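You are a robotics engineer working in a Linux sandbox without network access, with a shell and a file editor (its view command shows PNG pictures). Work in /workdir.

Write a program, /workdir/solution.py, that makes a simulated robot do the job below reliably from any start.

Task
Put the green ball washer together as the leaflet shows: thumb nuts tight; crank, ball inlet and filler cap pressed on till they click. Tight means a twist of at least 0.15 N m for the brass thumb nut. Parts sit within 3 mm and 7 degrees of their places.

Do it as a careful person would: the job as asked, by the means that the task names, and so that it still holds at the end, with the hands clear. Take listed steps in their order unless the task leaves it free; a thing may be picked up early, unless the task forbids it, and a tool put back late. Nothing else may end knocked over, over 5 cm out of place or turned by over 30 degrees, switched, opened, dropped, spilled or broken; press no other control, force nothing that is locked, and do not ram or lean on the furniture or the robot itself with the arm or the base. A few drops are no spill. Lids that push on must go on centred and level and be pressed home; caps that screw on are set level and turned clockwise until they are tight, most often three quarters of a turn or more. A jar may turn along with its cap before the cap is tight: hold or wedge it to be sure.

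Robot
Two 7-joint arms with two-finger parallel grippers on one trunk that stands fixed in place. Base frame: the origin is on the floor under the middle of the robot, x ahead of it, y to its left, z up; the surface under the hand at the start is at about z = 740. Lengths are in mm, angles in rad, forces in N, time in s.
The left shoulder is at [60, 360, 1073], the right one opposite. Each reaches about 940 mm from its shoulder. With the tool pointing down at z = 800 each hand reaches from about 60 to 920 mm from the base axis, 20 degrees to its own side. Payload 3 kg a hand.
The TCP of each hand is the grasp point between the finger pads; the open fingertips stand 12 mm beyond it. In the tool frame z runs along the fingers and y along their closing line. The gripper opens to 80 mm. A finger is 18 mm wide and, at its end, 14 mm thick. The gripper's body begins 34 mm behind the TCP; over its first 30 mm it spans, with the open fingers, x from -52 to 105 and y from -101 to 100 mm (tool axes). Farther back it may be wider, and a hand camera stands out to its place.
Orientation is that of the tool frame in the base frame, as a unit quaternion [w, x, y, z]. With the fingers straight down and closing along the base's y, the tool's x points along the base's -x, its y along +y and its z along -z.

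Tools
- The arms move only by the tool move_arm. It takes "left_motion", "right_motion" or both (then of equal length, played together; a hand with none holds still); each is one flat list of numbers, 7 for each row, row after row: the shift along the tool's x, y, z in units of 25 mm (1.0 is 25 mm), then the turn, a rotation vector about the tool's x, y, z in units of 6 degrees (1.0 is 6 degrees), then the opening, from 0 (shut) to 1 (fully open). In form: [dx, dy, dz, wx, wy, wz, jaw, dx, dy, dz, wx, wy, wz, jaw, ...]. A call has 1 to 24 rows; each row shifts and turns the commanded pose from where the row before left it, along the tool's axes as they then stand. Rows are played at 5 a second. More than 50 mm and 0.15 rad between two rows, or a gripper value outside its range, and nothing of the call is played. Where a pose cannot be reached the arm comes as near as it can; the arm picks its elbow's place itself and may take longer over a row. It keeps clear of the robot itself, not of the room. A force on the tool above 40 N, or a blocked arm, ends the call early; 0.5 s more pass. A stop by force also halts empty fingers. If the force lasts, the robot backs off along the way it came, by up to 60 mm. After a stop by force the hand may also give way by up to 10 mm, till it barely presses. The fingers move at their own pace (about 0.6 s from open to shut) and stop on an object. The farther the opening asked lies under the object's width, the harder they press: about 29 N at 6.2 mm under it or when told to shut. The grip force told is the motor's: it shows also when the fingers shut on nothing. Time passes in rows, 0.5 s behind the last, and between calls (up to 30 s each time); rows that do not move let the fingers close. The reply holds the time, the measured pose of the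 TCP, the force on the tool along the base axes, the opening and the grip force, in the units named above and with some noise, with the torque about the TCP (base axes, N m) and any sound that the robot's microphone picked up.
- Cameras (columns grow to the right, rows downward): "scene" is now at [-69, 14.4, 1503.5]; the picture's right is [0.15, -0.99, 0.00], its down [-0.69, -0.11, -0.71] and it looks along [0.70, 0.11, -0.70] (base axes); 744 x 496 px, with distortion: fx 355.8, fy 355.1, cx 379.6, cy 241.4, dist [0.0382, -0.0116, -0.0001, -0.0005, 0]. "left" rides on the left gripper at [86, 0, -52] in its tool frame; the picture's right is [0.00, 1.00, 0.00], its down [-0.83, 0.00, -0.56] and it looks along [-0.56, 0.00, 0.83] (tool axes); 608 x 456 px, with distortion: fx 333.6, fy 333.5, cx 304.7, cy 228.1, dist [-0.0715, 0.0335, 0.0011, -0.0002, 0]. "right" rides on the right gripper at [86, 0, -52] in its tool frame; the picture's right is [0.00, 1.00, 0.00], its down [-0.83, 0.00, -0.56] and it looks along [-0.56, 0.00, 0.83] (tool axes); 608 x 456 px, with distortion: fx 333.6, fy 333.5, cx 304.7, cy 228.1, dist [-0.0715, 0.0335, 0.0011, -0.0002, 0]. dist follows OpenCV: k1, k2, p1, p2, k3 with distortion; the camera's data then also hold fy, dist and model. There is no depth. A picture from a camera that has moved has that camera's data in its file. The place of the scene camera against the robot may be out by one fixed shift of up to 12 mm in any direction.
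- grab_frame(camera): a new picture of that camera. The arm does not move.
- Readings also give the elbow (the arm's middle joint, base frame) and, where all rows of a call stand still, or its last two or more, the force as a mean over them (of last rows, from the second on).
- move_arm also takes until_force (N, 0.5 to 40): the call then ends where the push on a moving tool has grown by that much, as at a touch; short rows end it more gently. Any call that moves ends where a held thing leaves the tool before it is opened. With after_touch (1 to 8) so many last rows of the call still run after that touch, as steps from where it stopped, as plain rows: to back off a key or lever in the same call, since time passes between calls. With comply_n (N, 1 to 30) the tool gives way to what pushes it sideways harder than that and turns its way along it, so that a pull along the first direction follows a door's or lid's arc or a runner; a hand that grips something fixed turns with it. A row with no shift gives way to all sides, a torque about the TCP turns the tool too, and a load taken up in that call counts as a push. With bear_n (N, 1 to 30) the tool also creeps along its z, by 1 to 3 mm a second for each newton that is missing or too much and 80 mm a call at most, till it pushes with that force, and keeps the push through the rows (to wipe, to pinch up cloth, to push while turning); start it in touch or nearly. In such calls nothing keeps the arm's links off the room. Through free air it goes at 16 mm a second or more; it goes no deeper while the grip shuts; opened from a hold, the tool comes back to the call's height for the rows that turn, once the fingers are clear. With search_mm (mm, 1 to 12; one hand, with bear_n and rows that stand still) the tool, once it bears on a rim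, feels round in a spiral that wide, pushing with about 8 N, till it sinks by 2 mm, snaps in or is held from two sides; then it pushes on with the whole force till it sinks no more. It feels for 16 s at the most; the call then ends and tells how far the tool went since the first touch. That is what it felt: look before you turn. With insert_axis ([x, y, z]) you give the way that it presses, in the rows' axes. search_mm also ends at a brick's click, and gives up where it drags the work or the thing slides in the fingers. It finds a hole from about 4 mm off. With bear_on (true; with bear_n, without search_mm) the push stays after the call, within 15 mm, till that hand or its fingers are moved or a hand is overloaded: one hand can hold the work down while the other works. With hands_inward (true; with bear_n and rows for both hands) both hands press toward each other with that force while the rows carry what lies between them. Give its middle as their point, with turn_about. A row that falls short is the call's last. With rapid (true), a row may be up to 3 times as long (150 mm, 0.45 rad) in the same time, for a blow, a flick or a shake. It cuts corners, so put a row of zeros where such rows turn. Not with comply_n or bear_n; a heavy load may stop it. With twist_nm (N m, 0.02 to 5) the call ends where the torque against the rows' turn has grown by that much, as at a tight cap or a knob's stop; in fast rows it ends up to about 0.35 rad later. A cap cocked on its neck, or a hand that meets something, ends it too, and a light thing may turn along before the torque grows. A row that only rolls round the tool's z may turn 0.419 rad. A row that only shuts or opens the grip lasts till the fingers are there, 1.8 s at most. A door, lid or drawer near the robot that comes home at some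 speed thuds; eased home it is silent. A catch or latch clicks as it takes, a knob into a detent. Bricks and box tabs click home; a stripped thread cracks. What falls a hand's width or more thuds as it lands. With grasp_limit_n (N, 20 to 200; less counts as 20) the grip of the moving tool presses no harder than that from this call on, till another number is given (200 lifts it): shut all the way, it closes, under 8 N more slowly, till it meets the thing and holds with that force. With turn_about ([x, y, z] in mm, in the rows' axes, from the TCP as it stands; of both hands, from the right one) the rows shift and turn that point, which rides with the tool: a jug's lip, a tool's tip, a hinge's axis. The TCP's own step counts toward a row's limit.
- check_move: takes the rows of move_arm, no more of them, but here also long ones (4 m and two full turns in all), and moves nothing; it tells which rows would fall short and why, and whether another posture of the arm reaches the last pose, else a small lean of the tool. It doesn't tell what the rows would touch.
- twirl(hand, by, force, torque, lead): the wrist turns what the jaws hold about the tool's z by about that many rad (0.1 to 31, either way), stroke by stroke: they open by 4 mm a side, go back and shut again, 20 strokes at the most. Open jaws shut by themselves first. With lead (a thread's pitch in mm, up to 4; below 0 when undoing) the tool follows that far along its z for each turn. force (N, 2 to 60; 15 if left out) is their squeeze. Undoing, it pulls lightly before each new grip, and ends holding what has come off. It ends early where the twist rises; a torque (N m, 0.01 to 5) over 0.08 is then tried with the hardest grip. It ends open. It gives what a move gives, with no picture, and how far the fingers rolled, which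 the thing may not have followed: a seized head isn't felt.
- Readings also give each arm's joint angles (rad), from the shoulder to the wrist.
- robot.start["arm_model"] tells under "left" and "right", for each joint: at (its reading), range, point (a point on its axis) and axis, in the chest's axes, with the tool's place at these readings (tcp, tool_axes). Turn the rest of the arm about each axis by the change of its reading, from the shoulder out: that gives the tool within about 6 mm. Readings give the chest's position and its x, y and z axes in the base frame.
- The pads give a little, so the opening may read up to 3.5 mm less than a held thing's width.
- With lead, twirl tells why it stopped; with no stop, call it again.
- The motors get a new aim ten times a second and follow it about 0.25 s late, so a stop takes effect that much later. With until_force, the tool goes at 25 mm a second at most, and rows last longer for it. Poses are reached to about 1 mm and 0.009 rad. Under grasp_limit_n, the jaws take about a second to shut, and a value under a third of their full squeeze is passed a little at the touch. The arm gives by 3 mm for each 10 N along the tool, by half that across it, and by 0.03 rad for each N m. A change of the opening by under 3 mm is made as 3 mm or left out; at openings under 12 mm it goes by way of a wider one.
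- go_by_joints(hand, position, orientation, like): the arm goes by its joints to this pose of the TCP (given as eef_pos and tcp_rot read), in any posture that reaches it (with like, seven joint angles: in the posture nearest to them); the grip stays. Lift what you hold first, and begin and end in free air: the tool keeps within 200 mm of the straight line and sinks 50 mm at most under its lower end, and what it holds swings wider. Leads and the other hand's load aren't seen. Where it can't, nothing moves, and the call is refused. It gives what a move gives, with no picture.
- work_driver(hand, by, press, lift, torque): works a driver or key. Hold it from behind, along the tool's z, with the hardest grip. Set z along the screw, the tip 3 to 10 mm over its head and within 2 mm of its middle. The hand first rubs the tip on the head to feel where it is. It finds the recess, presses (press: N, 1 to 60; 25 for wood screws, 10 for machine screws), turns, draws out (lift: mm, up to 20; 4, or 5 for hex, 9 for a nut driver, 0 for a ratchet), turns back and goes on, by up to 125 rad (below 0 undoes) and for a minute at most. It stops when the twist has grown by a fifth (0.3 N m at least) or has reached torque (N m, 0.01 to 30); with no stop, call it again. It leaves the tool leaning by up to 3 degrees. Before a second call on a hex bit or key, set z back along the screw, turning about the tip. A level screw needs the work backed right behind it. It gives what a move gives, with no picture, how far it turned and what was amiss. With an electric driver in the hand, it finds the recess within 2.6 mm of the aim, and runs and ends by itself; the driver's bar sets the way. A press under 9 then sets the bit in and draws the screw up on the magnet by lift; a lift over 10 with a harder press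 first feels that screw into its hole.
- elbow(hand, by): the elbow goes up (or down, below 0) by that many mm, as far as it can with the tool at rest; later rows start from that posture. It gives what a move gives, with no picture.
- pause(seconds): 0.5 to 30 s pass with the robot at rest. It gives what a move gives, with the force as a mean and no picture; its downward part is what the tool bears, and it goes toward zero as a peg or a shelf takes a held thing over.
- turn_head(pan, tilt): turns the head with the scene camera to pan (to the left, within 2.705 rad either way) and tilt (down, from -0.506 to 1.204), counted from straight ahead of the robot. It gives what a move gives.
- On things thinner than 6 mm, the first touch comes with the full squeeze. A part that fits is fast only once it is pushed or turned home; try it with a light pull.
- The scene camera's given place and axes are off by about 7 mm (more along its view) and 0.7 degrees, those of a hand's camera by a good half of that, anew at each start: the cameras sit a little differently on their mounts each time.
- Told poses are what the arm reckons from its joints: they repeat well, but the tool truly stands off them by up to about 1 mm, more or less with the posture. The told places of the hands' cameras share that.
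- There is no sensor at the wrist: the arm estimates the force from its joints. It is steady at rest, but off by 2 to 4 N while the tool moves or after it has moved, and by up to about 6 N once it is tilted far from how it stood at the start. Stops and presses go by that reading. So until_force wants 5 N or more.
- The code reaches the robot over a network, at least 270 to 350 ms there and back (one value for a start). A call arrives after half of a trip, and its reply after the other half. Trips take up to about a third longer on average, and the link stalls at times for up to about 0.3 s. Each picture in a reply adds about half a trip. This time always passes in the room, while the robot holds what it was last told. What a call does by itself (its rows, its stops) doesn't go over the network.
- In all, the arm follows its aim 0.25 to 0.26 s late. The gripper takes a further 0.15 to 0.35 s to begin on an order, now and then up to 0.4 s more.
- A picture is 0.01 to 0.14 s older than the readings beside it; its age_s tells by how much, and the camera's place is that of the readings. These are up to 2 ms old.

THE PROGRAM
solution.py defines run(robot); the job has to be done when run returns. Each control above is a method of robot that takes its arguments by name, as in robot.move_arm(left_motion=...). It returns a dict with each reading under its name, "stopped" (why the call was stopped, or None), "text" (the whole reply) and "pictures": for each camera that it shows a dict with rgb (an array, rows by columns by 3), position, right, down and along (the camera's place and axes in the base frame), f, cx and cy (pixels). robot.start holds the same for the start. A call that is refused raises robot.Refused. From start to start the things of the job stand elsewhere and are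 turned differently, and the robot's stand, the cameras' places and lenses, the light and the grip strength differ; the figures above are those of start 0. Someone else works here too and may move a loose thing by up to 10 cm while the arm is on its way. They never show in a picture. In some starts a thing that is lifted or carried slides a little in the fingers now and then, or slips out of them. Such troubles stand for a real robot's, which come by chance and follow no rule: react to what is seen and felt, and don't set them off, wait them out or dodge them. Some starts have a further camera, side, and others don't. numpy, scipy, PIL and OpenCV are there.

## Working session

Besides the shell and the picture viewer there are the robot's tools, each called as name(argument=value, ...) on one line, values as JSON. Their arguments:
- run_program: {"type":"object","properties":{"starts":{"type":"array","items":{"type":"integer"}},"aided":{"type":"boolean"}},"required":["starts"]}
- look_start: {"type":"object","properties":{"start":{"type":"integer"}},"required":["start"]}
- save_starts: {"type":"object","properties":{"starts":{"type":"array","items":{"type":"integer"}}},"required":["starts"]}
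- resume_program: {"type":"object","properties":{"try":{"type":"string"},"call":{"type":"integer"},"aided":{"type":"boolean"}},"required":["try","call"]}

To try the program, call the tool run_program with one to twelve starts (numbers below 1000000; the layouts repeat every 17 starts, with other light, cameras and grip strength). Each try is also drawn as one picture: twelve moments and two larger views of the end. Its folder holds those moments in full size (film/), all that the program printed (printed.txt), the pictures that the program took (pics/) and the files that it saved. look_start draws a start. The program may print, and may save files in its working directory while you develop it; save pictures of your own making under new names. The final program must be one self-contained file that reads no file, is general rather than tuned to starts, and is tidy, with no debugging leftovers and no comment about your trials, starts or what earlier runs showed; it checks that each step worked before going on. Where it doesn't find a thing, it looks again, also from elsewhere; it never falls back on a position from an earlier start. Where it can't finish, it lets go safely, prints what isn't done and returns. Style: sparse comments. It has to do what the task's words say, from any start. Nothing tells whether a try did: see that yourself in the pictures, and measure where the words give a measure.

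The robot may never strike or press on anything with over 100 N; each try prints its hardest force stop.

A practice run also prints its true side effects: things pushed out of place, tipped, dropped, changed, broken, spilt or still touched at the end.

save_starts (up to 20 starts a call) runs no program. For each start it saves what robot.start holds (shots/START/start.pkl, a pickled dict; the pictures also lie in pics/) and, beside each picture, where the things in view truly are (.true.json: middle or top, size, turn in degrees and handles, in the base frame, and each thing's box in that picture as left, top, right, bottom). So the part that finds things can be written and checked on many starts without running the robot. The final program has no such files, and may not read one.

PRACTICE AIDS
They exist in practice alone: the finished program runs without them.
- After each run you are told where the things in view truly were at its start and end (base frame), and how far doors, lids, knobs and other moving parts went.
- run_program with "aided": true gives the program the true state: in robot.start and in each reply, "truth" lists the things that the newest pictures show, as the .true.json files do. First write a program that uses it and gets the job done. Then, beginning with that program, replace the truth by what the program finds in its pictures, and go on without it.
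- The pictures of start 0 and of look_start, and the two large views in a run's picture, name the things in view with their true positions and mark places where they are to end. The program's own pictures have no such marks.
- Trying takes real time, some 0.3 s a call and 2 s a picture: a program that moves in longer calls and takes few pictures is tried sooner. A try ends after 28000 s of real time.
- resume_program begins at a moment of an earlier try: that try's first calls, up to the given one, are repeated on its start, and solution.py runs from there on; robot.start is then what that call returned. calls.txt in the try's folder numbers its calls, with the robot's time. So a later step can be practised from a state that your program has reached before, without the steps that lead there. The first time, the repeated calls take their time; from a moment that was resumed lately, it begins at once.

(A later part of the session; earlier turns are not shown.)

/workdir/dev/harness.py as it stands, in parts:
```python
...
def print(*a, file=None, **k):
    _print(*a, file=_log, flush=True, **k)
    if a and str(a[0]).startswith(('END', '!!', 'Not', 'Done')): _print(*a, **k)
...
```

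run_program(starts=[153,154,138,156,140,158,145,130,131,149,133,151])

```text
start 153: the program ran to its end; ended at 1354 s after 567 calls; force stops 0; side effects: none; picture: runs/034_start153/film.png
truly, at the start (base frame, mm): blue brush pad middle [805.0, 196.0, 770.0], turned -88.0 degrees; white lower bearing middle [603.0, -77.0, 748.0], turned -86.0 degrees; black upper bearing middle [662.0, -227.0, 756.0], turned -66.0 degrees; blue brush pad middle [902.0, 277.0, 770.0], turned -55.0 degrees; white lower bearing middle [785.0, -58.0, 748.0], turned -89.0 degrees; black upper bearing middle [825.0, -309.0, 756.0], turned -58.0 degrees; cream brush roller middle [805.0, -166.0, 772.0], turned 13.0 degrees; green washer lid middle [643.0, 258.0, 752.0], turned -91.0 degrees; white flag sign middle [799.0, 402.0, 780.0], turned -87.0 degrees; red-handled crank middle [642.0, -143.0, 750.0], turned -14.0 degrees; brass thumb nut middle [541.0, -214.0, 746.0], turned -89.0 degrees; brass thumb nut middle [586.0, -249.0, 746.0], turned -84.0 degrees; brass thumb nut middle [563.0, -158.0, 746.0], turned -107.0 degrees; brass thumb nut middle [601.0, -208.0, 746.0], turned -95.0 degrees; yellow ball inlet middle [590.0, 419.0, 755.0], turned -69.0 degrees; blue filler cap middle [688.0, 403.0, 750.0], turned -56.0 degrees
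truly, at the end (base frame, mm): cream brush roller middle [718.0, 41.0, 807.0], turned -179.0 degrees; green washer lid middle [719.0, 51.0, 852.0], turned -89.0 degrees; white flag sign middle [724.0, 51.0, 880.0], turned -89.0 degrees; red-handled crank middle [719.0, -44.0, 786.0], turned 22.0 degrees; brass thumb nut middle [645.0, -14.0, 851.0], turned -102.0 degrees; brass thumb nut middle [795.0, -11.0, 851.0], turned -82.0 degrees; brass thumb nut middle [642.0, 112.0, 851.0], turned -92.0 degrees; brass thumb nut middle [792.0, 115.0, 851.0], turned -52.0 degrees; yellow ball inlet middle [672.0, 50.0, 854.0], turned -98.0 degrees; blue filler cap middle [774.0, 52.0, 848.0], turned -84.0 degrees
Not fitted [] unsure []
TROUBLES ['the fingers missed the lower bearing', 'there is no room to take the lower bearing', 'the thumb nut slipped out of the fingers', 'the thumb nut slipped out of the fingers'] {'STOPOVER': 3, 'SEARCHED': 5, 'SLID': 2, 'LOST': 1}
END calls 567 robot time 1354 real 2546 cpu 76

start 154: the program ran to its end; ended at 170 s after 71 calls; force stops 0; side effects: none; picture: runs/034_start154/film.png
truly, at the start (base frame, mm): blue brush pad middle [877.0, 169.0, 770.0], turned -96.0 degrees; white lower bearing middle [659.0, -81.0, 748.0], turned -62.0 degrees; black upper bearing middle [660.0, -266.0, 756.0], turned -126.0 degrees; blue brush pad middle [878.0, 291.0, 770.0], turned -78.0 degrees; white lower bearing middle [686.0, -185.0, 748.0], turned -78.0 degrees; black upper bearing middle [764.0, -255.0, 756.0], turned -92.0 degrees; cream brush roller middle [841.0, -225.0, 772.0], turned 3.0 degrees; green washer lid middle [694.0, 253.0, 752.0], turned -92.0 degrees; white flag sign middle [825.0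, 429.0, 780.0], turned -61.0 degrees; red-handled crank middle [566.0, -126.0, 750.0], turned -29.0 degrees; brass thumb nut middle [587.0, -208.0, 746.0], turned -86.0 degrees; brass thumb nut middle [554.0, -291.0, 746.0], turned -68.0 degrees; brass thumb nut middle [633.0, -200.0, 746.0], turned -102.0 degrees; brass thumb nut middle [766.0, -219.0, 746.0], turned -79.0 degrees; yellow ball inlet middle [620.0, 387.0, 755.0], turned -59.0 degrees; blue filler cap middle [734.0, 405.0, 750.0], turned -64.0 degrees
truly, at the end (base frame, mm): blue brush pad middle [795.0, 49.0, 809.0], turned -89.0 degrees; white lower bearing middle [659.0, -81.0, 748.0], turned -62.0 degrees; black upper bearing middle [660.0, -266.0, 756.0], turned -126.0 degrees; blue brush pad middle [881.0, 401.0, 752.0], turned 11.0 degrees; white lower bearing middle [686.0, -185.0, 748.0], turned -78.0 degrees; black upper bearing middle [764.0, -255.0, 756.0], turned -92.0 degrees; cream brush roller middle [841.0, -225.0, 772.0], turned 3.0 degrees; green washer lid middle [694.0, 253.0, 752.0], turned -92.0 degrees; white flag sign middle [825.0, 429.0, 780.0], turned -61.0 degrees; red-handled crank middle [566.0, -126.0, 750.0], turned -29.0 degrees; brass thumb nut middle [587.0, -208.0, 746.0], turned -86.0 degrees; brass thumb nut middle [554.0, -291.0, 746.0], turned -68.0 degrees; brass thumb nut middle [633.0, -200.0, 746.0], turned -102.0 degrees; brass thumb nut middle [766.0, -219.0, 746.0], turned -79.0 degrees; yellow ball inlet middle [620.0, 387.0, 755.0], turned -59.0 degrees; blue filler cap middle [734.0, 405.0, 750.0], turned -64.0 degrees
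!! Stuck there is no way to bring the brush pad to its seat
Not fitted ['near brush pad', 'right lower bearing', 'left lower bearing', 'roller', 'right upper bearing', 'left upper bearing', 'crank', 'lid', 'near right thumb nut', 'near left thumb nut', 'far left thumb nut', 'far right thumb nut', 'filler cap', 'ball inlet', 'sign'] unsure []
TROUBLES ['the brush pad slipped out of the fingers'] {'SLID': 2}
END calls 71 robot time 170 real 230 cpu 29

start 138: the program ran to its end; ended at 1549 s after 794 calls; force stops 0; side effects: none; picture: runs/034_start138/film.png
truly, at the start (base frame, mm): blue brush pad middle [777.0, 226.0, 770.0], turned -106.0 degrees; white lower bearing middle [674.0, -105.0, 748.0], turned -86.0 degrees; black upper bearing middle [808.0, -115.0, 756.0], turned -107.0 degrees; blue brush pad middle [840.0, 238.0, 770.0], turned -106.0 degrees; white lower bearing middle [822.0, -73.0, 748.0], turned -56.0 degrees; black upper bearing middle [662.0, -205.0, 756.0], turned -94.0 degrees; cream brush roller middle [800.0, -220.0, 772.0], turned -11.0 degrees; green washer lid middle [647.0, 237.0, 752.0], turned -94.0 degrees; white flag sign middle [895.0, 401.0, 780.0], turned -121.0 degrees; red-handled crank middle [594.0, -93.0, 750.0], turned 26.0 degrees; brass thumb nut middle [586.0, -218.0, 746.0], turned -95.0 degrees; brass thumb nut middle [570.0, -274.0, 746.0], turned -108.0 degrees; brass thumb nut middle [557.0, -179.0, 746.0], turned -96.0 degrees; brass thumb nut middle [639.0, -266.0, 746.0], turned -101.0 degrees; yellow ball inlet middle [560.0, 406.0, 755.0], turned -100.0 degrees; blue filler cap middle [719.0, 402.0, 750.0], turned -123.0 degrees
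truly, at the end (base frame, mm): cream brush roller middle [719.0, 40.0, 807.0], turned -180.0 degrees; green washer lid middle [719.0, 50.0, 852.0], turned -89.0 degrees; white flag sign middle [724.0, 50.0, 880.0], turned -89.0 degrees; red-handled crank middle [720.0, -45.0, 786.0], turned 31.0 degrees; brass thumb nut middle [644.0, 112.0, 851.0], turned -78.0 degrees; brass thumb nut middle [794.0, 114.0, 851.0], turned -94.0 degrees; brass thumb nut middle [645.0, -14.0, 851.0], turned -101.0 degrees; brass thumb nut middle [795.0, -11.0, 851.0], turned 21.0 degrees; yellow ball inlet middle [672.0, 49.0, 854.0], turned -129.0 degrees
Not fitted [] unsure ['far right thumb nut']
TROUBLES ['the views of the tub do not agree', 'the thumb nut slipped out of the fingers'] {'STOPOVER': 3, 'SEARCHED': 5, 'PUSHED': 1, 'SLID': 4}
END calls 794 robot time 1549 real 3355 cpu 86

start 156: the program ran to its end; ended at 1203 s after 490 calls; force stops 0; side effects: none; picture: runs/034_start156/film.png
truly, at the start (base frame, mm): blue brush pad middle [775.0, 264.0, 770.0], turned -105.0 degrees; white lower bearing middle [781.0, -70.0, 748.0], turned -118.0 degrees; black upper bearing middle [639.0, -186.0, 756.0], turned -111.0 degrees; blue brush pad middle [820.0, 325.0, 770.0], turned -93.0 degrees; white lower bearing middle [694.0, -204.0, 748.0], turned -79.0 degrees; black upper bearing middle [717.0, -258.0, 756.0], turned -64.0 degrees; cream brush roller middle [793.0, -182.0, 772.0], turned 5.0 degrees; green washer lid middle [649.0, 236.0, 752.0], turned -87.0 degrees; white flag sign middle [883.0, 338.0, 780.0], turned -105.0 degrees; red-handled crank middle [584.0, -96.0, 750.0], turned 17.0 degrees; brass thumb nut middle [576.0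, -217.0, 746.0], turned -118.0 degrees; brass thumb nut middle [618.0, -325.0, 746.0], turned -89.0 degrees; brass thumb nut middle [670.0, -124.0, 746.0], turned -110.0 degrees; brass thumb nut middle [641.0, -269.0, 746.0], turned -70.0 degrees; yellow ball inlet middle [612.0, 393.0, 755.0], turned -97.0 degrees; blue filler cap middle [774.0, 402.0, 750.0], turned -92.0 degrees
truly, at the end (base frame, mm): cream brush roller middle [719.0, 42.0, 807.0], turned -179.0 degrees; green washer lid middle [719.0, 53.0, 852.0], turned -90.0 degrees; white flag sign middle [726.0, 53.0, 880.0], turned -90.0 degrees; red-handled crank middle [720.0, -43.0, 786.0], turned 171.0 degrees; brass thumb nut middle [644.0, -11.0, 851.0], turned -121.0 degrees; brass thumb nut middle [643.0, 115.0, 851.0], turned -63.0 degrees; brass thumb nut middle [793.0, 117.0, 851.0], turned 175.0 degrees; brass thumb nut middle [794.0, -9.0, 851.0], turned -72.0 degrees; yellow ball inlet middle [672.0, 52.0, 854.0], turned -127.0 degrees
Not fitted [] unsure []
TROUBLES [] {'STOPOVER': 1, 'SEARCHED': 2, 'SLID': 2}
END calls 490 robot time 1202 real 2339 cpu 56

start 140: the program ran to its end; ended at 1223 s after 502 calls; force stops 0; side effects: none; picture: runs/034_start140/film.png
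truly, at the start (base frame, mm): blue brush pad middle [792.0, 188.0, 770.0], turned -79.0 degrees; white lower bearing middle [685.0, -103.0, 748.0], turned -78.0 degrees; black upper bearing middle [789.0, -177.0, 756.0], turned -87.0 degrees; blue brush pad middle [779.0, 316.0, 770.0], turned -86.0 degrees; white lower bearing middle [769.0, -73.0, 748.0], turned -117.0 degrees; black upper bearing middle [788.0, -319.0, 756.0], turned -74.0 degrees; cream brush roller middle [880.0, -215.0, 772.0], turned 24.0 degrees; green washer lid middle [655.0, 220.0, 752.0], turned -88.0 degrees; white flag sign middle [776.0, 433.0, 780.0], turned -102.0 degrees; red-handled crank middle [582.0, -106.0, 750.0], turned 15.0 degrees; brass thumb nut middle [653.0, -147.0, 746.0], turned -61.0 degrees; brass thumb nut middle [665.0, -317.0, 746.0], turned -69.0 degrees; brass thumb nut middle [583.0, -229.0, 746.0], turned -110.0 degrees; brass thumb nut middle [783.0, -128.0, 746.0], turned -109.0 degrees; yellow ball inlet middle [625.0, 402.0, 755.0], turned -95.0 degrees; blue filler cap middle [587.0, 339.0, 750.0], turned -96.0 degrees
truly, at the end (base frame, mm): cream brush roller middle [719.0, 39.0, 807.0], turned 180.0 degrees; green washer lid middle [719.0, 48.0, 852.0], turned -90.0 degrees; white flag sign middle [725.0, 49.0, 880.0], turned -90.0 degrees; red-handled crank middle [718.0, -46.0, 786.0], turned 7.0 degrees; brass thumb nut middle [794.0, 112.0, 851.0], turned -55.0 degrees; brass thumb nut middle [644.0, 111.0, 851.0], turned -39.0 degrees; brass thumb nut middle [644.0, -15.0, 851.0], turned -108.0 degrees; brass thumb nut middle [794.0, -14.0, 851.0], turned -139.0 degrees; yellow ball inlet middle [672.0, 48.0, 854.0], turned -126.0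 degrees; blue filler cap middle [774.0, 48.0, 848.0], turned -141.0 degrees; wooden sign holder middle [776.0, 433.0, 750.0], turned -102.0 degrees
Not fitted [] unsure []
TROUBLES ['the fingers missed the lower bearing'] {'STOPOVER': 3, 'SEARCHED': 3, 'SLID': 2, 'LOST': 2}
END calls 502 robot time 1222 real 2318 cpu 90

start 158: the program ran to its end; ended at 835 s after 279 calls; force stops 0; side effects: none; picture: runs/034_start158/film.png
truly, at the start (base frame, mm): blue brush pad middle [804.0, 170.0, 770.0], turned -121.0 degrees; white lower bearing middle [726.0, -82.0, 748.0], turned -83.0 degrees; black upper bearing middle [785.0, -235.0, 756.0], turned -112.0 degrees; blue brush pad middle [790.0, 262.0, 770.0], turned -116.0 degrees; white lower bearing middle [701.0, -182.0, 748.0], turned -93.0 degrees; black upper bearing middle [747.0, -332.0, 756.0], turned -83.0 degrees; cream brush roller middle [845.0, -127.0, 772.0], turned -23.0 degrees; green washer lid middle [625.0, 217.0, 752.0], turned -87.0 degrees; white flag sign middle [916.0, 258.0, 780.0], turned -84.0 degrees; red-handled crank middle [622.0, -72.0, 750.0], turned -16.0 degrees; brass thumb nut middle [584.0, -215.0, 746.0], turned -101.0 degrees; brass thumb nut middle [647.0, -330.0, 746.0], turned -94.0 degrees; brass thumb nut middle [649.0, -170.0, 746.0], turned -53.0 degrees; brass thumb nut middle [540.0, -126.0, 746.0], turned -98.0 degrees; yellow ball inlet middle [630.0, 347.0, 755.0], turned -83.0 degrees; blue filler cap middle [778.0, 358.0, 750.0], turned -95.0 degrees
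truly, at the end (base frame, mm): black upper bearing middle [707.0, -223.0, 757.0], turned 180.0 degrees; blue brush pad middle [795.0, 49.0, 809.0], turned -90.0 degrees; black upper bearing middle [720.0, -3.0, 824.0], turned -90.0 degrees; cream brush roller middle [720.0, 39.0, 807.0], turned 180.0 degrees; green washer lid middle [625.0, 217.0, 752.0], turned -87.0 degrees; white flag sign middle [916.0, 258.0, 780.0], turned -84.0 degrees; red-handled crank middle [622.0, -72.0, 750.0], turned -16.0 degrees; brass thumb nut middle [584.0, -215.0, 746.0], turned -101.0 degrees; brass thumb nut middle [647.0, -330.0, 746.0], turned -94.0 degrees; brass thumb nut middle [649.0, -170.0, 746.0], turned -53.0 degrees; brass thumb nut middle [540.0, -126.0, 746.0], turned -98.0 degrees; yellow ball inlet middle [630.0, 347.0, 755.0], turned -83.0 degrees; blue filler cap middle [778.0, 358.0, 750.0], turned -95.0 degrees
Not fitted ['left upper bearing', 'crank', 'lid', 'near right thumb nut', 'near left thumb nut', 'far left thumb nut', 'far right thumb nut', 'filler cap', 'ball inlet', 'sign'] unsure []
TROUBLES ['the upper bearing slipped out of the fingers', 'no free way for the arm', 'no free way for the arm'] {'STOPOVER': 7, 'SEARCHED': 1, 'SLID': 2}
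END calls 279 robot time 834 real 1258 cpu 278

start 145: the program ran to its end; ended at 1200 s after 517 calls; force stops 0; side effects: none; picture: runs/034_start145/film.png
truly, at the start (base frame, mm): blue brush pad middle [775.0, 278.0, 770.0], turned -115.0 degrees; white lower bearing middle [757.0, 32.0, 748.0], turned -125.0 degrees; black upper bearing middle [726.0, -139.0, 756.0], turned -76.0 degrees; blue brush pad middle [806.0, 361.0, 770.0], turned -91.0 degrees; white lower bearing middle [743.0, -32.0, 748.0], turned -123.0 degrees; black upper bearing middle [592.0, -172.0, 756.0], turned -58.0 degrees; cream brush roller middle [859.0, -30.0, 772.0], turned -7.0 degrees; green washer lid middle [625.0, 342.0, 752.0], turned -94.0 degrees; white flag sign middle [827.0, 498.0, 780.0], turned -86.0 degrees; red-handled crank middle [622.0, 1.0, 750.0], turned -4.0 degrees; brass thumb nut middle [567.0, -88.0, 746.0], turned -91.0 degrees; brass thumb nut middle [632.0, -218.0, 746.0], turned -57.0 degrees; brass thumb nut middle [669.0, -89.0, 746.0], turned -88.0 degrees; brass thumb nut middle [592.0, -126.0, 746.0], turned -87.0 degrees; yellow ball inlet middle [629.0, 489.0, 755.0], turned -100.0 degrees; blue filler cap middle [729.0, 455.0, 750.0], turned -82.0 degrees
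truly, at the end (base frame, mm): cream brush roller middle [719.0, 140.0, 807.0], turned 180.0 degrees; green washer lid middle [720.0, 150.0, 852.0], turned -90.0 degrees; white flag sign middle [726.0, 149.0, 880.0], turned -90.0 degrees; red-handled crank middle [719.0, 55.0, 786.0], turned 172.0 degrees; brass thumb nut middle [645.0, 213.0, 851.0], turned -75.0 degrees; brass thumb nut middle [795.0, 87.0, 851.0], turned -49.0 degrees; brass thumb nut middle [795.0, 213.0, 851.0], turned -97.0 degrees; brass thumb nut middle [645.0, 87.0, 851.0], turned -87.0 degrees; yellow ball inlet middle [673.0, 150.0, 854.0], turned -130.0 degrees; blue filler cap middle [775.0, 150.0, 848.0], turned -112.0 degrees
Not fitted [] unsure []
TROUBLES [] {'STOPOVER': 2, 'SEARCHED': 4, 'SLID': 2}
END calls 517 robot time 1200 real 2298 cpu 63

start 130: the program ran to its end; ended at 585 s after 239 calls; force stops 0; side effects: none; picture: runs/034_start130/film.png
truly, at the start (base frame, mm): blue brush pad middle [824.0, 177.0, 770.0], turned -86.0 degrees; white lower bearing middle [824.0, -56.0, 748.0], turned -93.0 degrees; black upper bearing middle [660.0, -244.0, 756.0], turned -84.0 degrees; blue brush pad middle [874.0, 286.0, 770.0], turned -56.0 degrees; white lower bearing middle [644.0, -170.0, 748.0], turned -111.0 degrees; black upper bearing middle [778.0, -286.0, 756.0], turned -108.0 degrees; cream brush roller middle [815.0, -178.0, 772.0], turned -14.0 degrees; green washer lid middle [687.0, 215.0, 752.0], turned -88.0 degrees; white flag sign middle [825.0, 410.0, 780.0], turned -120.0 degrees; red-handled crank middle [638.0, -102.0, 750.0], turned -30.0 degrees; brass thumb nut middle [538.0, -83.0, 746.0], turned -89.0 degrees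; brass thumb nut middle [595.0, -204.0, 746.0], turned -55.0 degrees; brass thumb nut middle [535.0, -148.0, 746.0], turned -86.0 degrees; brass thumb nut middle [636.0, -286.0, 746.0], turned -63.0 degrees; yellow ball inlet middle [573.0, 400.0, 755.0], turned -105.0 degrees; blue filler cap middle [648.0, 406.0, 750.0], turned -100.0 degrees
truly, at the end (base frame, mm): blue brush pad middle [645.0, 50.0, 809.0], turned 90.0 degrees; white lower bearing middle [720.0, 103.0, 800.0], turned 90.0 degrees; black upper bearing middle [660.0, -244.0, 756.0], turned -84.0 degrees; blue brush pad middle [795.0, 50.0, 809.0], turned -90.0 degrees; white lower bearing middle [720.0, -3.0, 810.0], turned -90.0 degrees; black upper bearing middle [778.0, -286.0, 756.0], turned -108.0 degrees; cream brush roller middle [726.0, 38.0, 799.0], turned 173.0 degrees; green washer lid middle [687.0, 215.0, 752.0], turned -88.0 degrees; white flag sign middle [825.0, 410.0, 780.0], turned -120.0 degrees; red-handled crank middle [638.0, -102.0, 750.0], turned -30.0 degrees; brass thumb nut middle [538.0, -83.0, 746.0], turned -89.0 degrees; brass thumb nut middle [595.0, -204.0, 746.0], turned -55.0 degrees; brass thumb nut middle [535.0, -148.0, 746.0], turned -86.0 degrees; brass thumb nut middle [636.0, -286.0, 746.0], turned -63.0 degrees; yellow ball inlet middle [573.0, 400.0, 755.0], turned -105.0 degrees; blue filler cap middle [648.0, 406.0, 750.0], turned -100.0 degrees
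!! Stuck no roller was found
Not fitted ['roller', 'right upper bearing', 'left upper bearing', 'crank', 'lid', 'near right thumb nut', 'near left thumb nut', 'far left thumb nut', 'far right thumb nut', 'filler cap', 'ball inlet', 'sign'] unsure []
TROUBLES ['there is no room to take the brush pad', 'there is no room to take the lower bearing', 'the roller is not in its seat', 'no roller was found'] {'STOPOVER': 2, 'SEARCHED': 1}
END calls 239 robot time 584 real 827 cpu 92

start 131: the program ran to its end; ended at 1295 s after 533 calls; force stops 0; side effects: none; picture: runs/034_start131/film.png
truly, at the start (base frame, mm): blue brush pad middle [888.0, 253.0, 770.0], turned -80.0 degrees; white lower bearing middle [857.0, 32.0, 748.0], turned -115.0 degrees; black upper bearing middle [715.0, -134.0, 756.0], turned -70.0 degrees; blue brush pad middle [829.0, 382.0, 770.0], turned -118.0 degrees; white lower bearing middle [760.0, 20.0, 748.0], turned -72.0 degrees; black upper bearing middle [684.0, -182.0, 756.0], turned -87.0 degrees; cream brush roller middle [822.0, -113.0, 772.0], turned -25.0 degrees; green washer lid middle [681.0, 335.0, 752.0], turned -91.0 degrees; white flag sign middle [799.0, 516.0, 780.0], turned -111.0 degrees; red-handled crank middle [598.0, -11.0, 750.0], turned -31.0 degrees; brass thumb nut middle [587.0, -116.0, 746.0], turned -70.0 degrees; brass thumb nut middle [664.0, -235.0, 746.0], turned -112.0 degrees; brass thumb nut middle [650.0, -110.0, 746.0], turned -97.0 degrees; brass thumb nut middle [610.0, -177.0, 746.0], turned -110.0 degrees; yellow ball inlet middle [588.0, 467.0, 755.0], turned -94.0 degrees; blue filler cap middle [662.0, 449.0, 750.0], turned -109.0 degrees
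truly, at the end (base frame, mm): blue brush pad middle [644.0, 155.0, 809.0], turned 91.0 degrees; cream brush roller middle [720.0, 146.0, 807.0], turned -179.0 degrees; green washer lid middle [719.0, 156.0, 852.0], turned -89.0 degrees; white flag sign middle [725.0, 156.0, 880.0], turned -89.0 degrees; red-handled crank middle [722.0, 61.0, 786.0], turned 3.0 degrees; brass thumb nut middle [644.0, 219.0, 851.0], turned -53.0 degrees; brass thumb nut middle [795.0, 94.0, 851.0], turned -97.0 degrees; brass thumb nut middle [794.0, 220.0, 851.0], turned -80.0 degrees; brass thumb nut middle [645.0, 93.0, 851.0], turned -112.0 degrees; yellow ball inlet middle [672.0, 155.0, 854.0], turned -122.0 degrees; blue filler cap middle [774.0, 157.0, 848.0], turned -138.0 degrees
Not fitted [] unsure []
TROUBLES [] {'STOPOVER': 3, 'SHOVE': 2, 'SEARCHED': 9, 'SLID': 3}
END calls 533 robot time 1294 real 2545 cpu 73

start 149: the program ran to its end; ended at 798 s after 253 calls; force stops 0; side effects: none; picture: runs/034_start149/film.png
truly, at the start (base frame, mm): blue brush pad middle [882.0, 211.0, 770.0], turned -99.0 degrees; white lower bearing middle [704.0, -115.0, 748.0], turned -87.0 degrees; black upper bearing middle [709.0, -207.0, 756.0], turned -114.0 degrees; blue brush pad middle [792.0, 210.0, 770.0], turned -117.0 degrees; white lower bearing middle [713.0, -146.0, 748.0], turned -91.0 degrees; black upper bearing middle [696.0, -336.0, 756.0], turned -64.0 degrees; cream brush roller middle [823.0, -164.0, 772.0], turned 20.0 degrees; green washer lid middle [660.0, 219.0, 752.0], turned -85.0 degrees; white flag sign middle [795.0, 432.0, 780.0], turned -94.0 degrees; red-handled crank middle [629.0, -111.0, 750.0], turned 3.0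 degrees; brass thumb nut middle [528.0, -158.0, 746.0], turned -87.0 degrees; brass thumb nut middle [568.0, -287.0, 746.0], turned -119.0 degrees; brass thumb nut middle [579.0, -191.0, 746.0], turned -77.0 degrees; brass thumb nut middle [639.0, -274.0, 746.0], turned -90.0 degrees; yellow ball inlet middle [721.0, 446.0, 755.0], turned -87.0 degrees; blue filler cap middle [809.0, 326.0, 750.0], turned -116.0 degrees
truly, at the end (base frame, mm): blue brush pad middle [796.0, 50.0, 809.0], turned -90.0 degrees; white lower bearing middle [573.0, 12.0, 748.0], turned -37.0 degrees; black upper bearing middle [709.0, -207.0, 756.0], turned -114.0 degrees; white lower bearing middle [720.0, -2.0, 800.0], turned -90.0 degrees; black upper bearing middle [696.0, -336.0, 756.0], turned -64.0 degrees; cream brush roller middle [823.0, -164.0, 772.0], turned 20.0 degrees; green washer lid middle [660.0, 219.0, 752.0], turned -85.0 degrees; white flag sign middle [795.0, 432.0, 780.0], turned -94.0 degrees; red-handled crank middle [629.0, -111.0, 750.0], turned 3.0 degrees; brass thumb nut middle [528.0, -158.0, 746.0], turned -87.0 degrees; brass thumb nut middle [568.0, -287.0, 746.0], turned -119.0 degrees; brass thumb nut middle [579.0, -191.0, 746.0], turned -77.0 degrees; brass thumb nut middle [639.0, -274.0, 746.0], turned -90.0 degrees; yellow ball inlet middle [721.0, 446.0, 755.0], turned -87.0 degrees; blue filler cap middle [809.0, 326.0, 750.0], turned -116.0 degrees
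Not fitted ['left lower bearing', 'roller', 'right upper bearing', 'left upper bearing', 'crank', 'lid', 'near right thumb nut', 'near left thumb nut', 'far left thumb nut', 'far right thumb nut', 'filler cap', 'ball inlet', 'sign'] unsure []
TROUBLES ['the lower bearing slipped out of the fingers', 'a move was refused: it found no way there; nothing moved', 'a move was refused: it found no way there; nothing moved', 'a move was refused: it found no way there; nothing moved', 'a move was refused: it found no way there; nothing moved', 'a move was refused: it found no way there; nothing moved', 'a move was refused: it found no way there; nothing moved', 'a move was refused: it found no way there; nothing moved'] {'STOPOVER': 8, 'SLID': 1, 'LOST': 1}
END calls 246 robot time 798 real 1249 cpu 238

start 133: the program ran to its end; ended at 1141 s after 481 calls; force stops 0; side effects: none; picture: runs/034_start133/film.png
truly, at the start (base frame, mm): blue brush pad middle [839.0, 268.0, 770.0], turned -106.0 degrees; white lower bearing middle [805.0, 45.0, 748.0], turned -58.0 degrees; black upper bearing middle [657.0, -136.0, 756.0], turned -115.0 degrees; blue brush pad middle [844.0, 435.0, 770.0], turned -107.0 degrees; white lower bearing middle [720.0, -83.0, 748.0], turned -102.0 degrees; black upper bearing middle [712.0, -158.0, 756.0], turned -90.0 degrees; cream brush roller middle [789.0, -107.0, 772.0], turned -4.0 degrees; green washer lid middle [698.0, 336.0, 752.0], turned -93.0 degrees; white flag sign middle [766.0, 505.0, 780.0], turned -105.0 degrees; red-handled crank middle [586.0, -46.0, 750.0], turned 1.0 degrees; brass thumb nut middle [657.0, -7.0, 746.0], turned -85.0 degrees; brass thumb nut middle [580.0, -118.0, 746.0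], turned -69.0 degrees; brass thumb nut middle [662.0, -54.0, 746.0], turned -69.0 degrees; brass thumb nut middle [564.0, -183.0, 746.0], turned -61.0 degrees; yellow ball inlet middle [627.0, 514.0, 755.0], turned -71.0 degrees; blue filler cap middle [703.0, 455.0, 750.0], turned -89.0 degrees
truly, at the end (base frame, mm): blue brush pad middle [644.0, 151.0, 809.0], turned 90.0 degrees; cream brush roller middle [719.0, 139.0, 807.0], turned 179.0 degrees; green washer lid middle [720.0, 150.0, 852.0], turned -91.0 degrees; white flag sign middle [726.0, 150.0, 880.0], turned -90.0 degrees; red-handled crank middle [718.0, 54.0, 786.0], turned 13.0 degrees; brass thumb nut middle [794.0, 86.0, 851.0], turned -158.0 degrees; brass thumb nut middle [645.0, 213.0, 851.0], turned -53.0 degrees; brass thumb nut middle [795.0, 212.0, 851.0], turned -66.0 degrees; brass thumb nut middle [644.0, 87.0, 851.0], turned -72.0 degrees; yellow ball inlet middle [673.0, 150.0, 854.0], turned -101.0 degrees; blue filler cap middle [775.0, 149.0, 848.0], turned -90.0 degrees; wooden sign holder middle [766.0, 505.0, 750.0], turned -105.0 degrees
Not fitted [] unsure []
TROUBLES ['the fingers missed the lower bearing'] {'STOPOVER': 1, 'SEARCHED': 5, 'LOST': 1}
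END calls 481 robot time 1141 real 2252 cpu 53

start 151: the program ran to its end; ended at 1250 s after 563 calls; force stops 0; side effects: none; picture: runs/034_start151/film.png
truly, at the start (base frame, mm): blue brush pad middle [827.0, 184.0, 770.0], turned -62.0 degrees; white lower bearing middle [768.0, -56.0, 748.0], turned -104.0 degrees; black upper bearing middle [696.0, -224.0, 756.0], turned -88.0 degrees; blue brush pad middle [829.0, 299.0, 770.0], turned -99.0 degrees; white lower bearing middle [703.0, -112.0, 748.0], turned -80.0 degrees; black upper bearing middle [702.0, -279.0, 756.0], turned -95.0 degrees; cream brush roller middle [820.0, -184.0, 772.0], turned 9.0 degrees; green washer lid middle [675.0, 233.0, 752.0], turned -85.0 degrees; white flag sign middle [776.0, 416.0, 780.0], turned -81.0 degrees; red-handled crank middle [586.0, -125.0, 750.0], turned -31.0 degrees; brass thumb nut middle [593.0, -197.0, 746.0], turned -107.0 degrees; brass thumb nut middle [653.0, -323.0, 746.0], turned -124.0 degrees; brass thumb nut middle [673.0, -170.0, 746.0], turned -82.0 degrees; brass thumb nut middle [543.0, -277.0, 746.0], turned -78.0 degrees; yellow ball inlet middle [609.0, 376.0, 755.0], turned -51.0 degrees; blue filler cap middle [697.0, 385.0, 750.0], turned -57.0 degrees
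truly, at the end (base frame, mm): cream brush roller middle [719.0, 38.0, 807.0], turned 180.0 degrees; green washer lid middle [720.0, 49.0, 852.0], turned -90.0 degrees; white flag sign middle [727.0, 49.0, 880.0], turned -90.0 degrees; red-handled crank middle [719.0, -47.0, 786.0], turned 7.0 degrees; brass thumb nut middle [644.0, -15.0, 851.0], turned -101.0 degrees; brass thumb nut middle [794.0, -15.0, 851.0], turned -99.0 degrees; brass thumb nut middle [643.0, 111.0, 851.0], turned -78.0 degrees; brass thumb nut middle [793.0, 111.0, 851.0], turned -58.0 degrees; yellow ball inlet middle [673.0, 49.0, 854.0], turned -81.0 degrees; blue filler cap middle [775.0, 49.0, 848.0], turned -87.0 degrees; wooden sign holder middle [776.0, 416.0, 750.0], turned -81.0 degrees
Not fitted [] unsure []
TROUBLES ['the fingers missed the lower bearing'] {'STOPOVER': 3, 'SEARCHED': 6, 'LOST': 1}
END calls 563 robot time 1250 real 2494 cpu 77
```

```bash
cd /workdir; cat dev/log.sh; W=200 dev/log.sh 034_start154 | sed -n '/near brush/,$p' | cut -c1-200 | head -60
```

```text
#!/bin/bash
# log.sh RUN [from-regex] : compact log
sed -n "/${2:-=====}/,\$p" /workdir/runs/$1*/log.txt | grep -v ' pic ' | sed "s/{'until_force': \([0-9.]*\)}/u\1/; s/ q3 [-0-9.]*//; s/ move / /; s/, / /g; s/  */ /g" | cut -c1-${W:-190}
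===== near brush pad
PLAN near brush pad 0.8s NONE
PLAN near brush pad 0.7s NONE
PLAN near brush pad 0.7s NONE
PLAN near brush pad 0.8s NONE
 #69 161s l n13 [856.5 401.5 859.0] F[0.6 -1.3 0.6] o79.7 g0.1 
 spot brush pad [881. 400.8 749.6] up [-1 0 0] yaw 104 0.76+0.71 vis 0.73 range 201 next [1 0 0] 0.70+0.64
 observe 1.1s sign0.5 pad3.0 
PLAN near brush pad 0.8s NONE
PLAN near brush pad 0.7s NONE
PLAN near brush pad 0.7s NONE
PLAN near brush pad 0.9s NONE
!! Stuck there is no way to bring the brush pad to its seat
 #71 170s l n18 [429.9 470.5 1018.9] F[1.9 0.2 -0.7] o79.7 g0.2 
Not fitted ['near brush pad' 'right lower bearing' 'left lower bearing' 'roller' 'right upper bearing' 'left upper bearing' 'crank' 'lid' 'near right thumb nut' 'near left thumb nut' 'far left thumb n
END calls 71 robot time 170 real 230 cpu 29
```

```bash
cd /workdir; python3 - <<'E'
import cv2,glob
fs=sorted(glob.glob('/workdir/runs/034_start154/pics/*.png'),key=lambda f:int(f.split('/')[-1].split('_')[0]))
import numpy as np
ims=[cv2.imread(f)[::-1,::-1] for f in fs[-4:]]
print(fs[-4:])
cv2.imwrite('/workdir/v/a.png',np.vstack([np.hstack(ims[:2]),np.hstack(ims[2:])]))
E
```

```text
['/workdir/runs/034_start154/pics/081_left.png', '/workdir/runs/034_start154/pics/083_left.png', '/workdir/runs/034_start154/pics/089_left.png', '/workdir/runs/034_start154/pics/092_left.png']
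```

View /workdir/v/a.png

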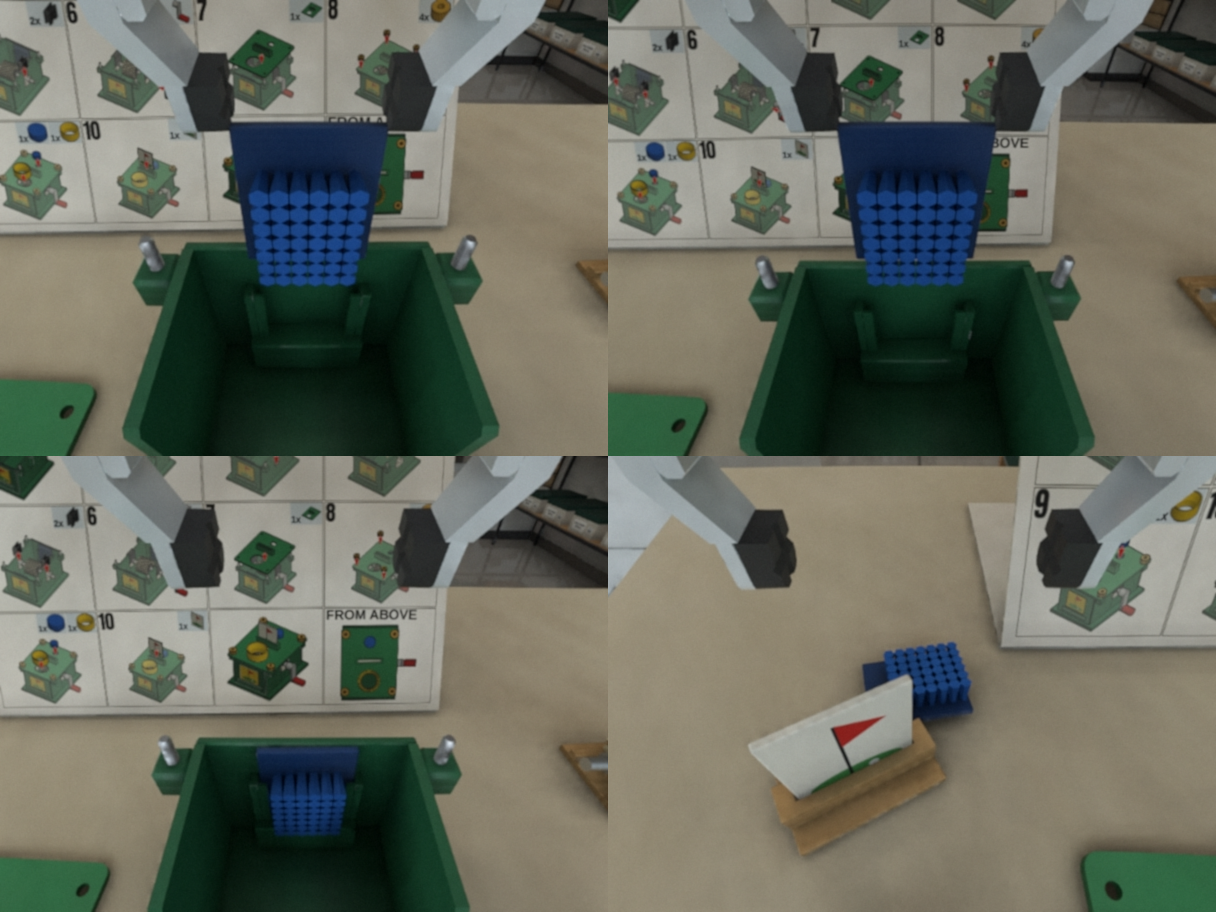

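```bash
cd /workdir; W=170 dev/log.sh 034_start154 | sed -n '1,22p'; echo; W=175 dev/log.sh 034_start158 "left upper" | grep -E "PLAN|Trouble|spot|observe|SLID|SHOVE|slipped|left the" | head -70
```

```text
===== far brush pad
PLAN far brush pad 0.5s cost 11.9 left w50 tool [884.9 293.0 801.2 | 2.1 -19.9 12.2] -> [801.2 50.2 839.7 | 0.0 -20.0 0.0]
 #39 102s l n11 [884.9 293.3 846.6] F[-0.2 -0.6 -0.1] o62.1 g0.0 
 spot brush pad [877.7 290.9 770.4] up [0 0 1] yaw 12 0.94+0.98 vis 1.00 range 137 
 observe 0.3s +brush pad 
 #41 104s l n1 [884.7 293.0 846.7] F[-0.9 -0.5 -0.5] o62.1 g0.1 
 #42 106s l n10 [884.1 292.5 800.3] F[0.1 -0.1 -0.4] o62.1 g0.1 u10 
 #43 109s l n1 [884.1 292.8 800.2] F[0.2 0.1 -0.2] o49.0 g44.6 
 fit brush pad [0.2 0.0 -0.0 | 0.1 -0.0 0.2] share 0.76 like 0.99
 #45 112s l n10 [884.0 292.3 870.8] F[1.6 -0.4 -2.1] o49.0 g44.8 
 fit brush pad [0.1 0.0 -0.0 | 0.0 -0.0 -0.0] share 0.75 like 0.98
 #47 116s l n17 [846.6 183.0 945.3] F[-1.0 0.6 -0.9] o0.0 g34.7 heard: thud stopped in row 12 (left hand): the held thing left the tool; the commanded pose is now the mea
Trouble: the brush pad slipped out of the fingers.
 #48 118s l n5 [846.4 183.3 975.0] F[0.6 0.5 -1.1] o0.0 g34.3 
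 #49 120s l n5 [776.9 179.9 908.0] F[0.7 -0.9 0.3] o80.0 g0.1 
 spot brush pad [881.1 403.8 749.6] up [-1 0 0] yaw 97 0.84+0.66 vis 0.90 range 364 next [-1 0 0] 0.82+0.47
 observe 0.7s pad0.6 +brush pad 
PLAN far brush pad 0.4s cost 13.5 left w50 tool [883.0 168.4 801.2 | -1.1 -20.0 -6.2] -> [801.2 50.2 839.7 | 0.0 -20.0 0.0]
 #51 124s l n6 [882.9 168.2 846.5] F[0.0 0.6 -0.6] o62.1 g0.1 
 spot brush pad [876.3 169. 770.4] up [0 0 1] yaw -6 0.94+0.96 vis 1.00 range 138 
 observe 0.9s +brush pad 
 #53 126s l n1 [883.8 168.5 846.1] F[-0.4 0.0 0.4] o62.1 g0.1 

PLAN left upper bearing 0.4s cost 3.5 right w13.8 tool [783.7 -234.6 769.0 | -1.9 -9.9 -21.4] -> [718.3 103.5 836.9 | 0.0 -10.0 0.3]
 spot upper bearing [ 784.4 -233.9 756. ] up [0 0 1] yaw 159 0.88+0.89 vis 1.00 range 161 
 observe 0.4s +upper bearing 
 SLID [0.2 -0.0 -3.1 | 0.0 0.7 0.0] 1.8 first 1.76
 #173 399s r n24 [615.4 -57.3 899.1] F[-0.6 -0.1 0.8] o0.0 g21.7 heard: thud thud stopped in row 14 (right hand): the held thing left the tool; the commanded pose is now the m
Trouble: the upper bearing slipped out of the fingers.
 observe 0.7s nut0.0 cran0.0 nut0.0 nut0.0 
 observe 0.9s nut0.0 cran0.7 nut0.0 
 observe 0.7s nut0.0 cran0.9 nut0.0 nut0.0 
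 spot upper bearing [ 775. -235.2 747.4] up [0 1 0] yaw 74 0.89+0.92 vis 1.00 range 357 next [0 1 0] 0.82+0.76
 observe 1.0s nut0.8 nut0.0 cran0.0 nut0.0 nut0.0 +upper bearing 
PLAN left upper bearing 44.1s cost 53.7 right w33.6 STOPOVER tool [775.0 -235.2 753.7 | -0.0 -0.0 -15.6] -> [686.2 -243.1 753.7 | -0.0 -0.0 -0.0]
 spot upper bearing [ 775.7 -235.8 747.4] up [0 1 0] yaw 74 0.94+0.87 vis 1.00 range 177 next [0 1 0] 0.87+0.74
 observe 1.3s +upper bearing 
 spot thumb nut [ 647.3 -328.5 746.5] up [0 0 1] yaw -0 0.82+0.82 vis 1.00 range 188 
 observe 0.1s nut1.6 +thumb nut 
PLAN left upper bearing 3.6s cost 31.6 right w33.6 STOPOVER tool [688.4 -243.1 756.9 | -51.1 -0.0 -172.6] -> [539.8 -56.7 760.5 | -55.8 23.1 125.3]
 spot upper bearing [ 689.6 -242.8 747.4] up [0 1 0] yaw 90 0.87+0.88 vis 1.00 range 142 next [0 1 0] 0.79+0.70
 observe 1.2s nut0.0 cran0.0 nut0.0 nut0.2 nut1.8 +upper bearing 
 observe 0.2s nut0.0 cran1.1 nut0.0 nut0.0 
PLAN left upper bearing 0.4s cost 2.3 left w13.8 tool [546.2 -63.1 767.5 | 0.0 -0.0 45.0] -> [718.3 103.5 835.5 | 0.0 -0.0 0.3]
 spot upper bearing [545.7 -61.8 756. ] up [ 0 0 -1] yaw 0 0.85+0.89 vis 1.00 range 157 next [0 0 1] 0.84+0.89
 observe 0.9s cran1.7 nut0.6 +upper bearing 
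PLAN left upper bearing 41.9s cost 41.2 left w13.8 STOPOVER tool [543.5 -63.8 758.6 | 55.9 23.0 -125.6] -> [684.7 -241.6 762.8 | -13.0 -31.3 -43.7]
 observe 0.2s nut0.0 cran0.6 bear0.4 
 observe 0.1s nut1.5 
PLAN left upper bearing 0.3s cost 10.2 right w13.8 tool [696.7 -253.6 757.3 | 19.6 47.3 -42.0] -> [718.3 103.5 838.8 | 0.1 -40.0 0.3]
 spot upper bearing [ 687.3 -242.7 757.3] up [-1 0 0] yaw 135 0.95+0.97 vis 1.00 range 191 next [-1 0 0] 0.95+0.97
 observe 1.2s nut0.0 cran0.0 nut0.0 nut1.0 nut0.5 +upper bearing 
PLAN left upper bearing 42.3s cost 32.7 right w13.8 STOPOVER tool [687.3 -242.7 761.3 | 0.0 0.0 -44.8] -> [686.2 -243.1 761.3 | -0.0 0.0 135.0]
 observe 0.1s nut0.2 nut1.0 bear0.9 
 observe 0.1s nut0.0 nut0.0 nut1.5 
PLAN left upper bearing 0.3s cost 10.2 right w13.8 tool [696.7 -253.6 757.3 | 19.6 47.3 -42.0] -> [718.3 103.5 838.8 | 0.1 -40.0 0.3]
 spot upper bearing [ 685.6 -242. 757.3] up [-1 0 0] yaw 135 0.94+0.97 vis 1.00 range 191 next [-1 0 0] 0.94+0.97
 observe 1.3s nut0.0 cran0.0 nut0.0 nut0.4 nut0.7 +upper bearing 
PLAN left upper bearing 42.6s cost 32.7 right w13.8 STOPOVER tool [685.6 -242.0 761.3 | -0.0 -0.0 135.1] -> [686.2 -243.1 761.3 | -0.0 0.0 -45.0]
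 observe 0.2s nut0.0 nut0.0 nut0.5 bear0.4 
 observe 0.1s nut0.1 nut0.0 
PLAN left upper bearing 0.3s cost 10.2 right w13.8 tool [696.7 -253.6 757.3 | 19.6 47.3 -42.0] -> [718.3 103.5 838.8 | 0.1 -40.0 0.3]
 spot upper bearing [ 686.8 -243. 757.3] up [-1 0 0] yaw 135 0.93+0.97 vis 1.00 range 191 next [-1 0 0] 0.93+0.97
 observe 1.3s nut0.0 cran0.0 nut0.0 nut0.2 nut0.4 +upper bearing 
PLAN left upper bearing 40.7s cost 33.2 right w13.8 STOPOVER tool [686.8 -243.0 761.3 | 0.0 -0.0 -45.2] -> [706.2 -223.1 761.3 | 0.0 -0.0 90.0]
 observe 0.2s nut0.3 nut0.8 bear0.8 
 observe 0.1s nut0.0 nut0.0 nut0.2 
PLAN left upper bearing 0.3s cost 11.4 right w13.8 tool [706.2 -237.9 757.3 | 39.0 39.0 -83.7] -> [718.3 103.5 838.8 | 0.1 -40.0 0.3]
 spot upper bearing [ 706.7 -221.4 757.3] up [-1 0 0] yaw 90 0.95+0.86 vis 1.00 range 190 next [-1 0 0] 0.95+0.86
 observe 1.1s nut0.0 cran0.0 nut0.0 nut0.1 +upper bearing 
PLAN left upper bearing 0.3s cost 16.9 right w13.8 tool [706.8 -206.6 757.3 | -38.9 39.1 83.5] -> [718.3 103.5 838.8 | 0.1 -40.0 0.3]
Trouble: no free way for the arm.
PLAN left upper bearing 0.3s cost 24.9 right w13.8 tool [706.8 -206.6 757.3 | -38.9 39.1 83.5] -> [718.3 103.5 838.8 | 0.1 -40.0 0.3]
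Trouble: no free way for the arm.
```

```bash
cd /workdir; W=185 dev/log.sh 034_start149 "left lower" | grep -E "PLAN|Trouble|spot|observe|SLID|SHOVE|slipped|left the|short|go_b" | head -60
```

```text
PLAN left lower bearing 39.1s cost 60.4 right w13.8 STOPOVER tool [555.3 -104.9 756.2 | -56.0 22.9 125.8] -> [641.3 -193.1 762.0 | 38.6 -16.0 130.4]
 observe 0.2s nut1.0 nut1.4 cran0.3 nut0.3 nut0.0 bear0.2 bear0.0 
 observe 0.1s cran0.2 nut0.9 nut0.0 
PLAN left lower bearing 5.2s cost 30.4 left w13.8 STOPOVER tool [630.4 -182.2 760.1 | -13.0 -31.3 -43.7] -> [814.4 233.9 758.6 | -55.8 23.1 125.3]
 spot lower bearing [ 639. -190.1 756.7] up [-1 0 0] yaw 138 0.86+0.82 vis 1.00 range 137 next [-1 0 0] 0.87+0.81
 observe 1.2s nut1.7 nut1.9 bear4.3 roll8.3 nut1.0 bear2.0 +lower bearing LOST roller [ 822.28 -163.88 772.8 ]
 observe 0.0s 
PLAN left lower bearing 1.4s cost 2.8 left w13.8 tool [815.9 232.4 756.9 | -0.0 -0.0 -45.0] -> [719.6 102.7 808.9 | 0.0 -0.0 0.1]
 spot filler cap [807.4 326.4 749.9] up [0 0 1] yaw 0 0.86+0.95 vis 0.98 range 156 
 spot lower bearing [815. 229.7 747.9] up [ 0 0 -1] yaw 0 0.85+0.88 vis 1.00 range 167 next [0 0 1] 0.84+0.87
 observe 1.5s +filler cap +lower bearing 
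PLAN left lower bearing 40.9s cost 61.2 left w13.8 STOPOVER tool [812.8 231.7 756.2 | -57.0 21.9 128.0] -> [630.4 -182.2 762.0 | -13.0 -31.3 -43.7]
 observe 0.1s bear1.0 
 observe 0.3s nut0.7 nut0.8 bear0.9 roll2.0 bear0.7 
PLAN left lower bearing 5.0s cost 31.7 right w13.8 STOPOVER tool [641.3 -193.1 760.1 | 38.6 -16.0 130.4] -> [554.4 -106.1 758.6 | -55.8 23.1 125.3]
 spot lower bearing [ 634.5 -185.7 756.7] up [-1 0 0] yaw -46 0.81+0.85 vis 1.00 range 141 next [-1 0 0] 0.80+0.84
 observe 2.2s cran0.6 nut1.0 nut0.0 +lower bearing 
 observe 0.2s nut0.0 nut0.0 cran0.7 nut0.0 nut0.0 bear0.0 
PLAN left lower bearing 1.2s cost 2.3 left w13.8 tool [555.9 -107.6 756.9 | -0.0 -0.0 -45.0] -> [719.6 102.7 808.9 | 0.0 -0.0 0.1]
 spot lower bearing [ 555.9 -107.7 747.9] up [ 0 0 -1] yaw 0 0.82+0.91 vis 1.00 range 166 next [0 0 1] 0.82+0.90
 observe 0.8s nut0.0 cran0.6 nut0.0 nut0.6 +lower bearing 
PLAN left lower bearing 39.2s cost 60.4 right w13.8 STOPOVER tool [553.8 -105.6 756.2 | -55.9 23.0 125.5] -> [641.3 -193.1 762.0 | 38.6 -16.0 130.4]
 observe 0.2s nut0.0 nut0.0 cran0.6 nut0.8 nut0.0 bear0.0 bear0.5 
 observe 0.1s cran0.3 nut0.7 nut0.0 
PLAN left lower bearing 5.4s cost 30.4 left w13.8 STOPOVER tool [630.4 -182.2 760.1 | -13.0 -31.3 -43.7] -> [814.4 233.9 758.6 | -55.8 23.1 125.3]
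 spot lower bearing [ 638.4 -189.7 756.7] up [-1 0 0] yaw 135 0.83+0.86 vis 1.00 range 136 next [-1 0 0] 0.83+0.81
 observe 1.2s nut0.8 nut0.7 bear0.9 roll2.0 nut1.0 bear0.2 +lower bearing 
 observe 0.0s 
PLAN left lower bearing 1.4s cost 2.8 left w13.8 tool [815.9 232.4 756.9 | -0.0 -0.0 -45.0] -> [719.6 102.7 808.9 | 0.0 -0.0 0.1]
 #213 686s l n24 [812.9 234.2 844.6] F[1.2 0.9 -1.7] o26.0 g0.0 left hand out of reach approached as far as the arm can: row 9 (row 9: joint 7 at its end (1 is at the shoulder); short b
 #214 688s l n20 [812.3 234.7 850.5] F[2.0 0.7 -2.5] o26.0 g0.0 left hand out of reach approached as far as the arm can: row 2 (row 2: joint 7 at its end (1 is at the shoulder); short b
 spot lower bearing [817.6 231.6 747.9] up [ 0 0 -1] yaw 0 0.83+0.93 vis 1.00 range 167 next [0 0 1] 0.81+0.93
 observe 2.0s cap0.4 +lower bearing 
PLAN left lower bearing 39.9s cost 60.1 left w13.8 STOPOVER tool [815.5 233.7 756.2 | -55.8 23.1 125.2] -> [630.4 -182.2 762.0 | -13.0 -31.3 -43.7]
 observe 0.1s bear1.1 
Trouble: a was refused: it found no way there; nothing moved.
Trouble: a was refused: it found no way there; nothing moved.
Trouble: a was refused: it found no way there; nothing moved.
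Trouble: a was refused: it found no way there; nothing moved.
Trouble: a was refused: it found no way there; nothing moved.
Trouble: a was refused: it found no way there; nothing moved.
Trouble: a was refused: it found no way there; nothing moved.
 #244 789s l n22 [609.9 43.2 941.4] F[-0.2 0.4 -1.2] o26.0 g0.2 left hand out of reach approached as far as the arm can: row 2 (row 2: joint 5 7 at its end (1 is at the shoulder); short
 #246 798s go_b l n0 [429.6 470.3 1019.7] F[1.1 1.1 1.0] M[-0.19 0.15 0.02] o26.0 g0.0 
```

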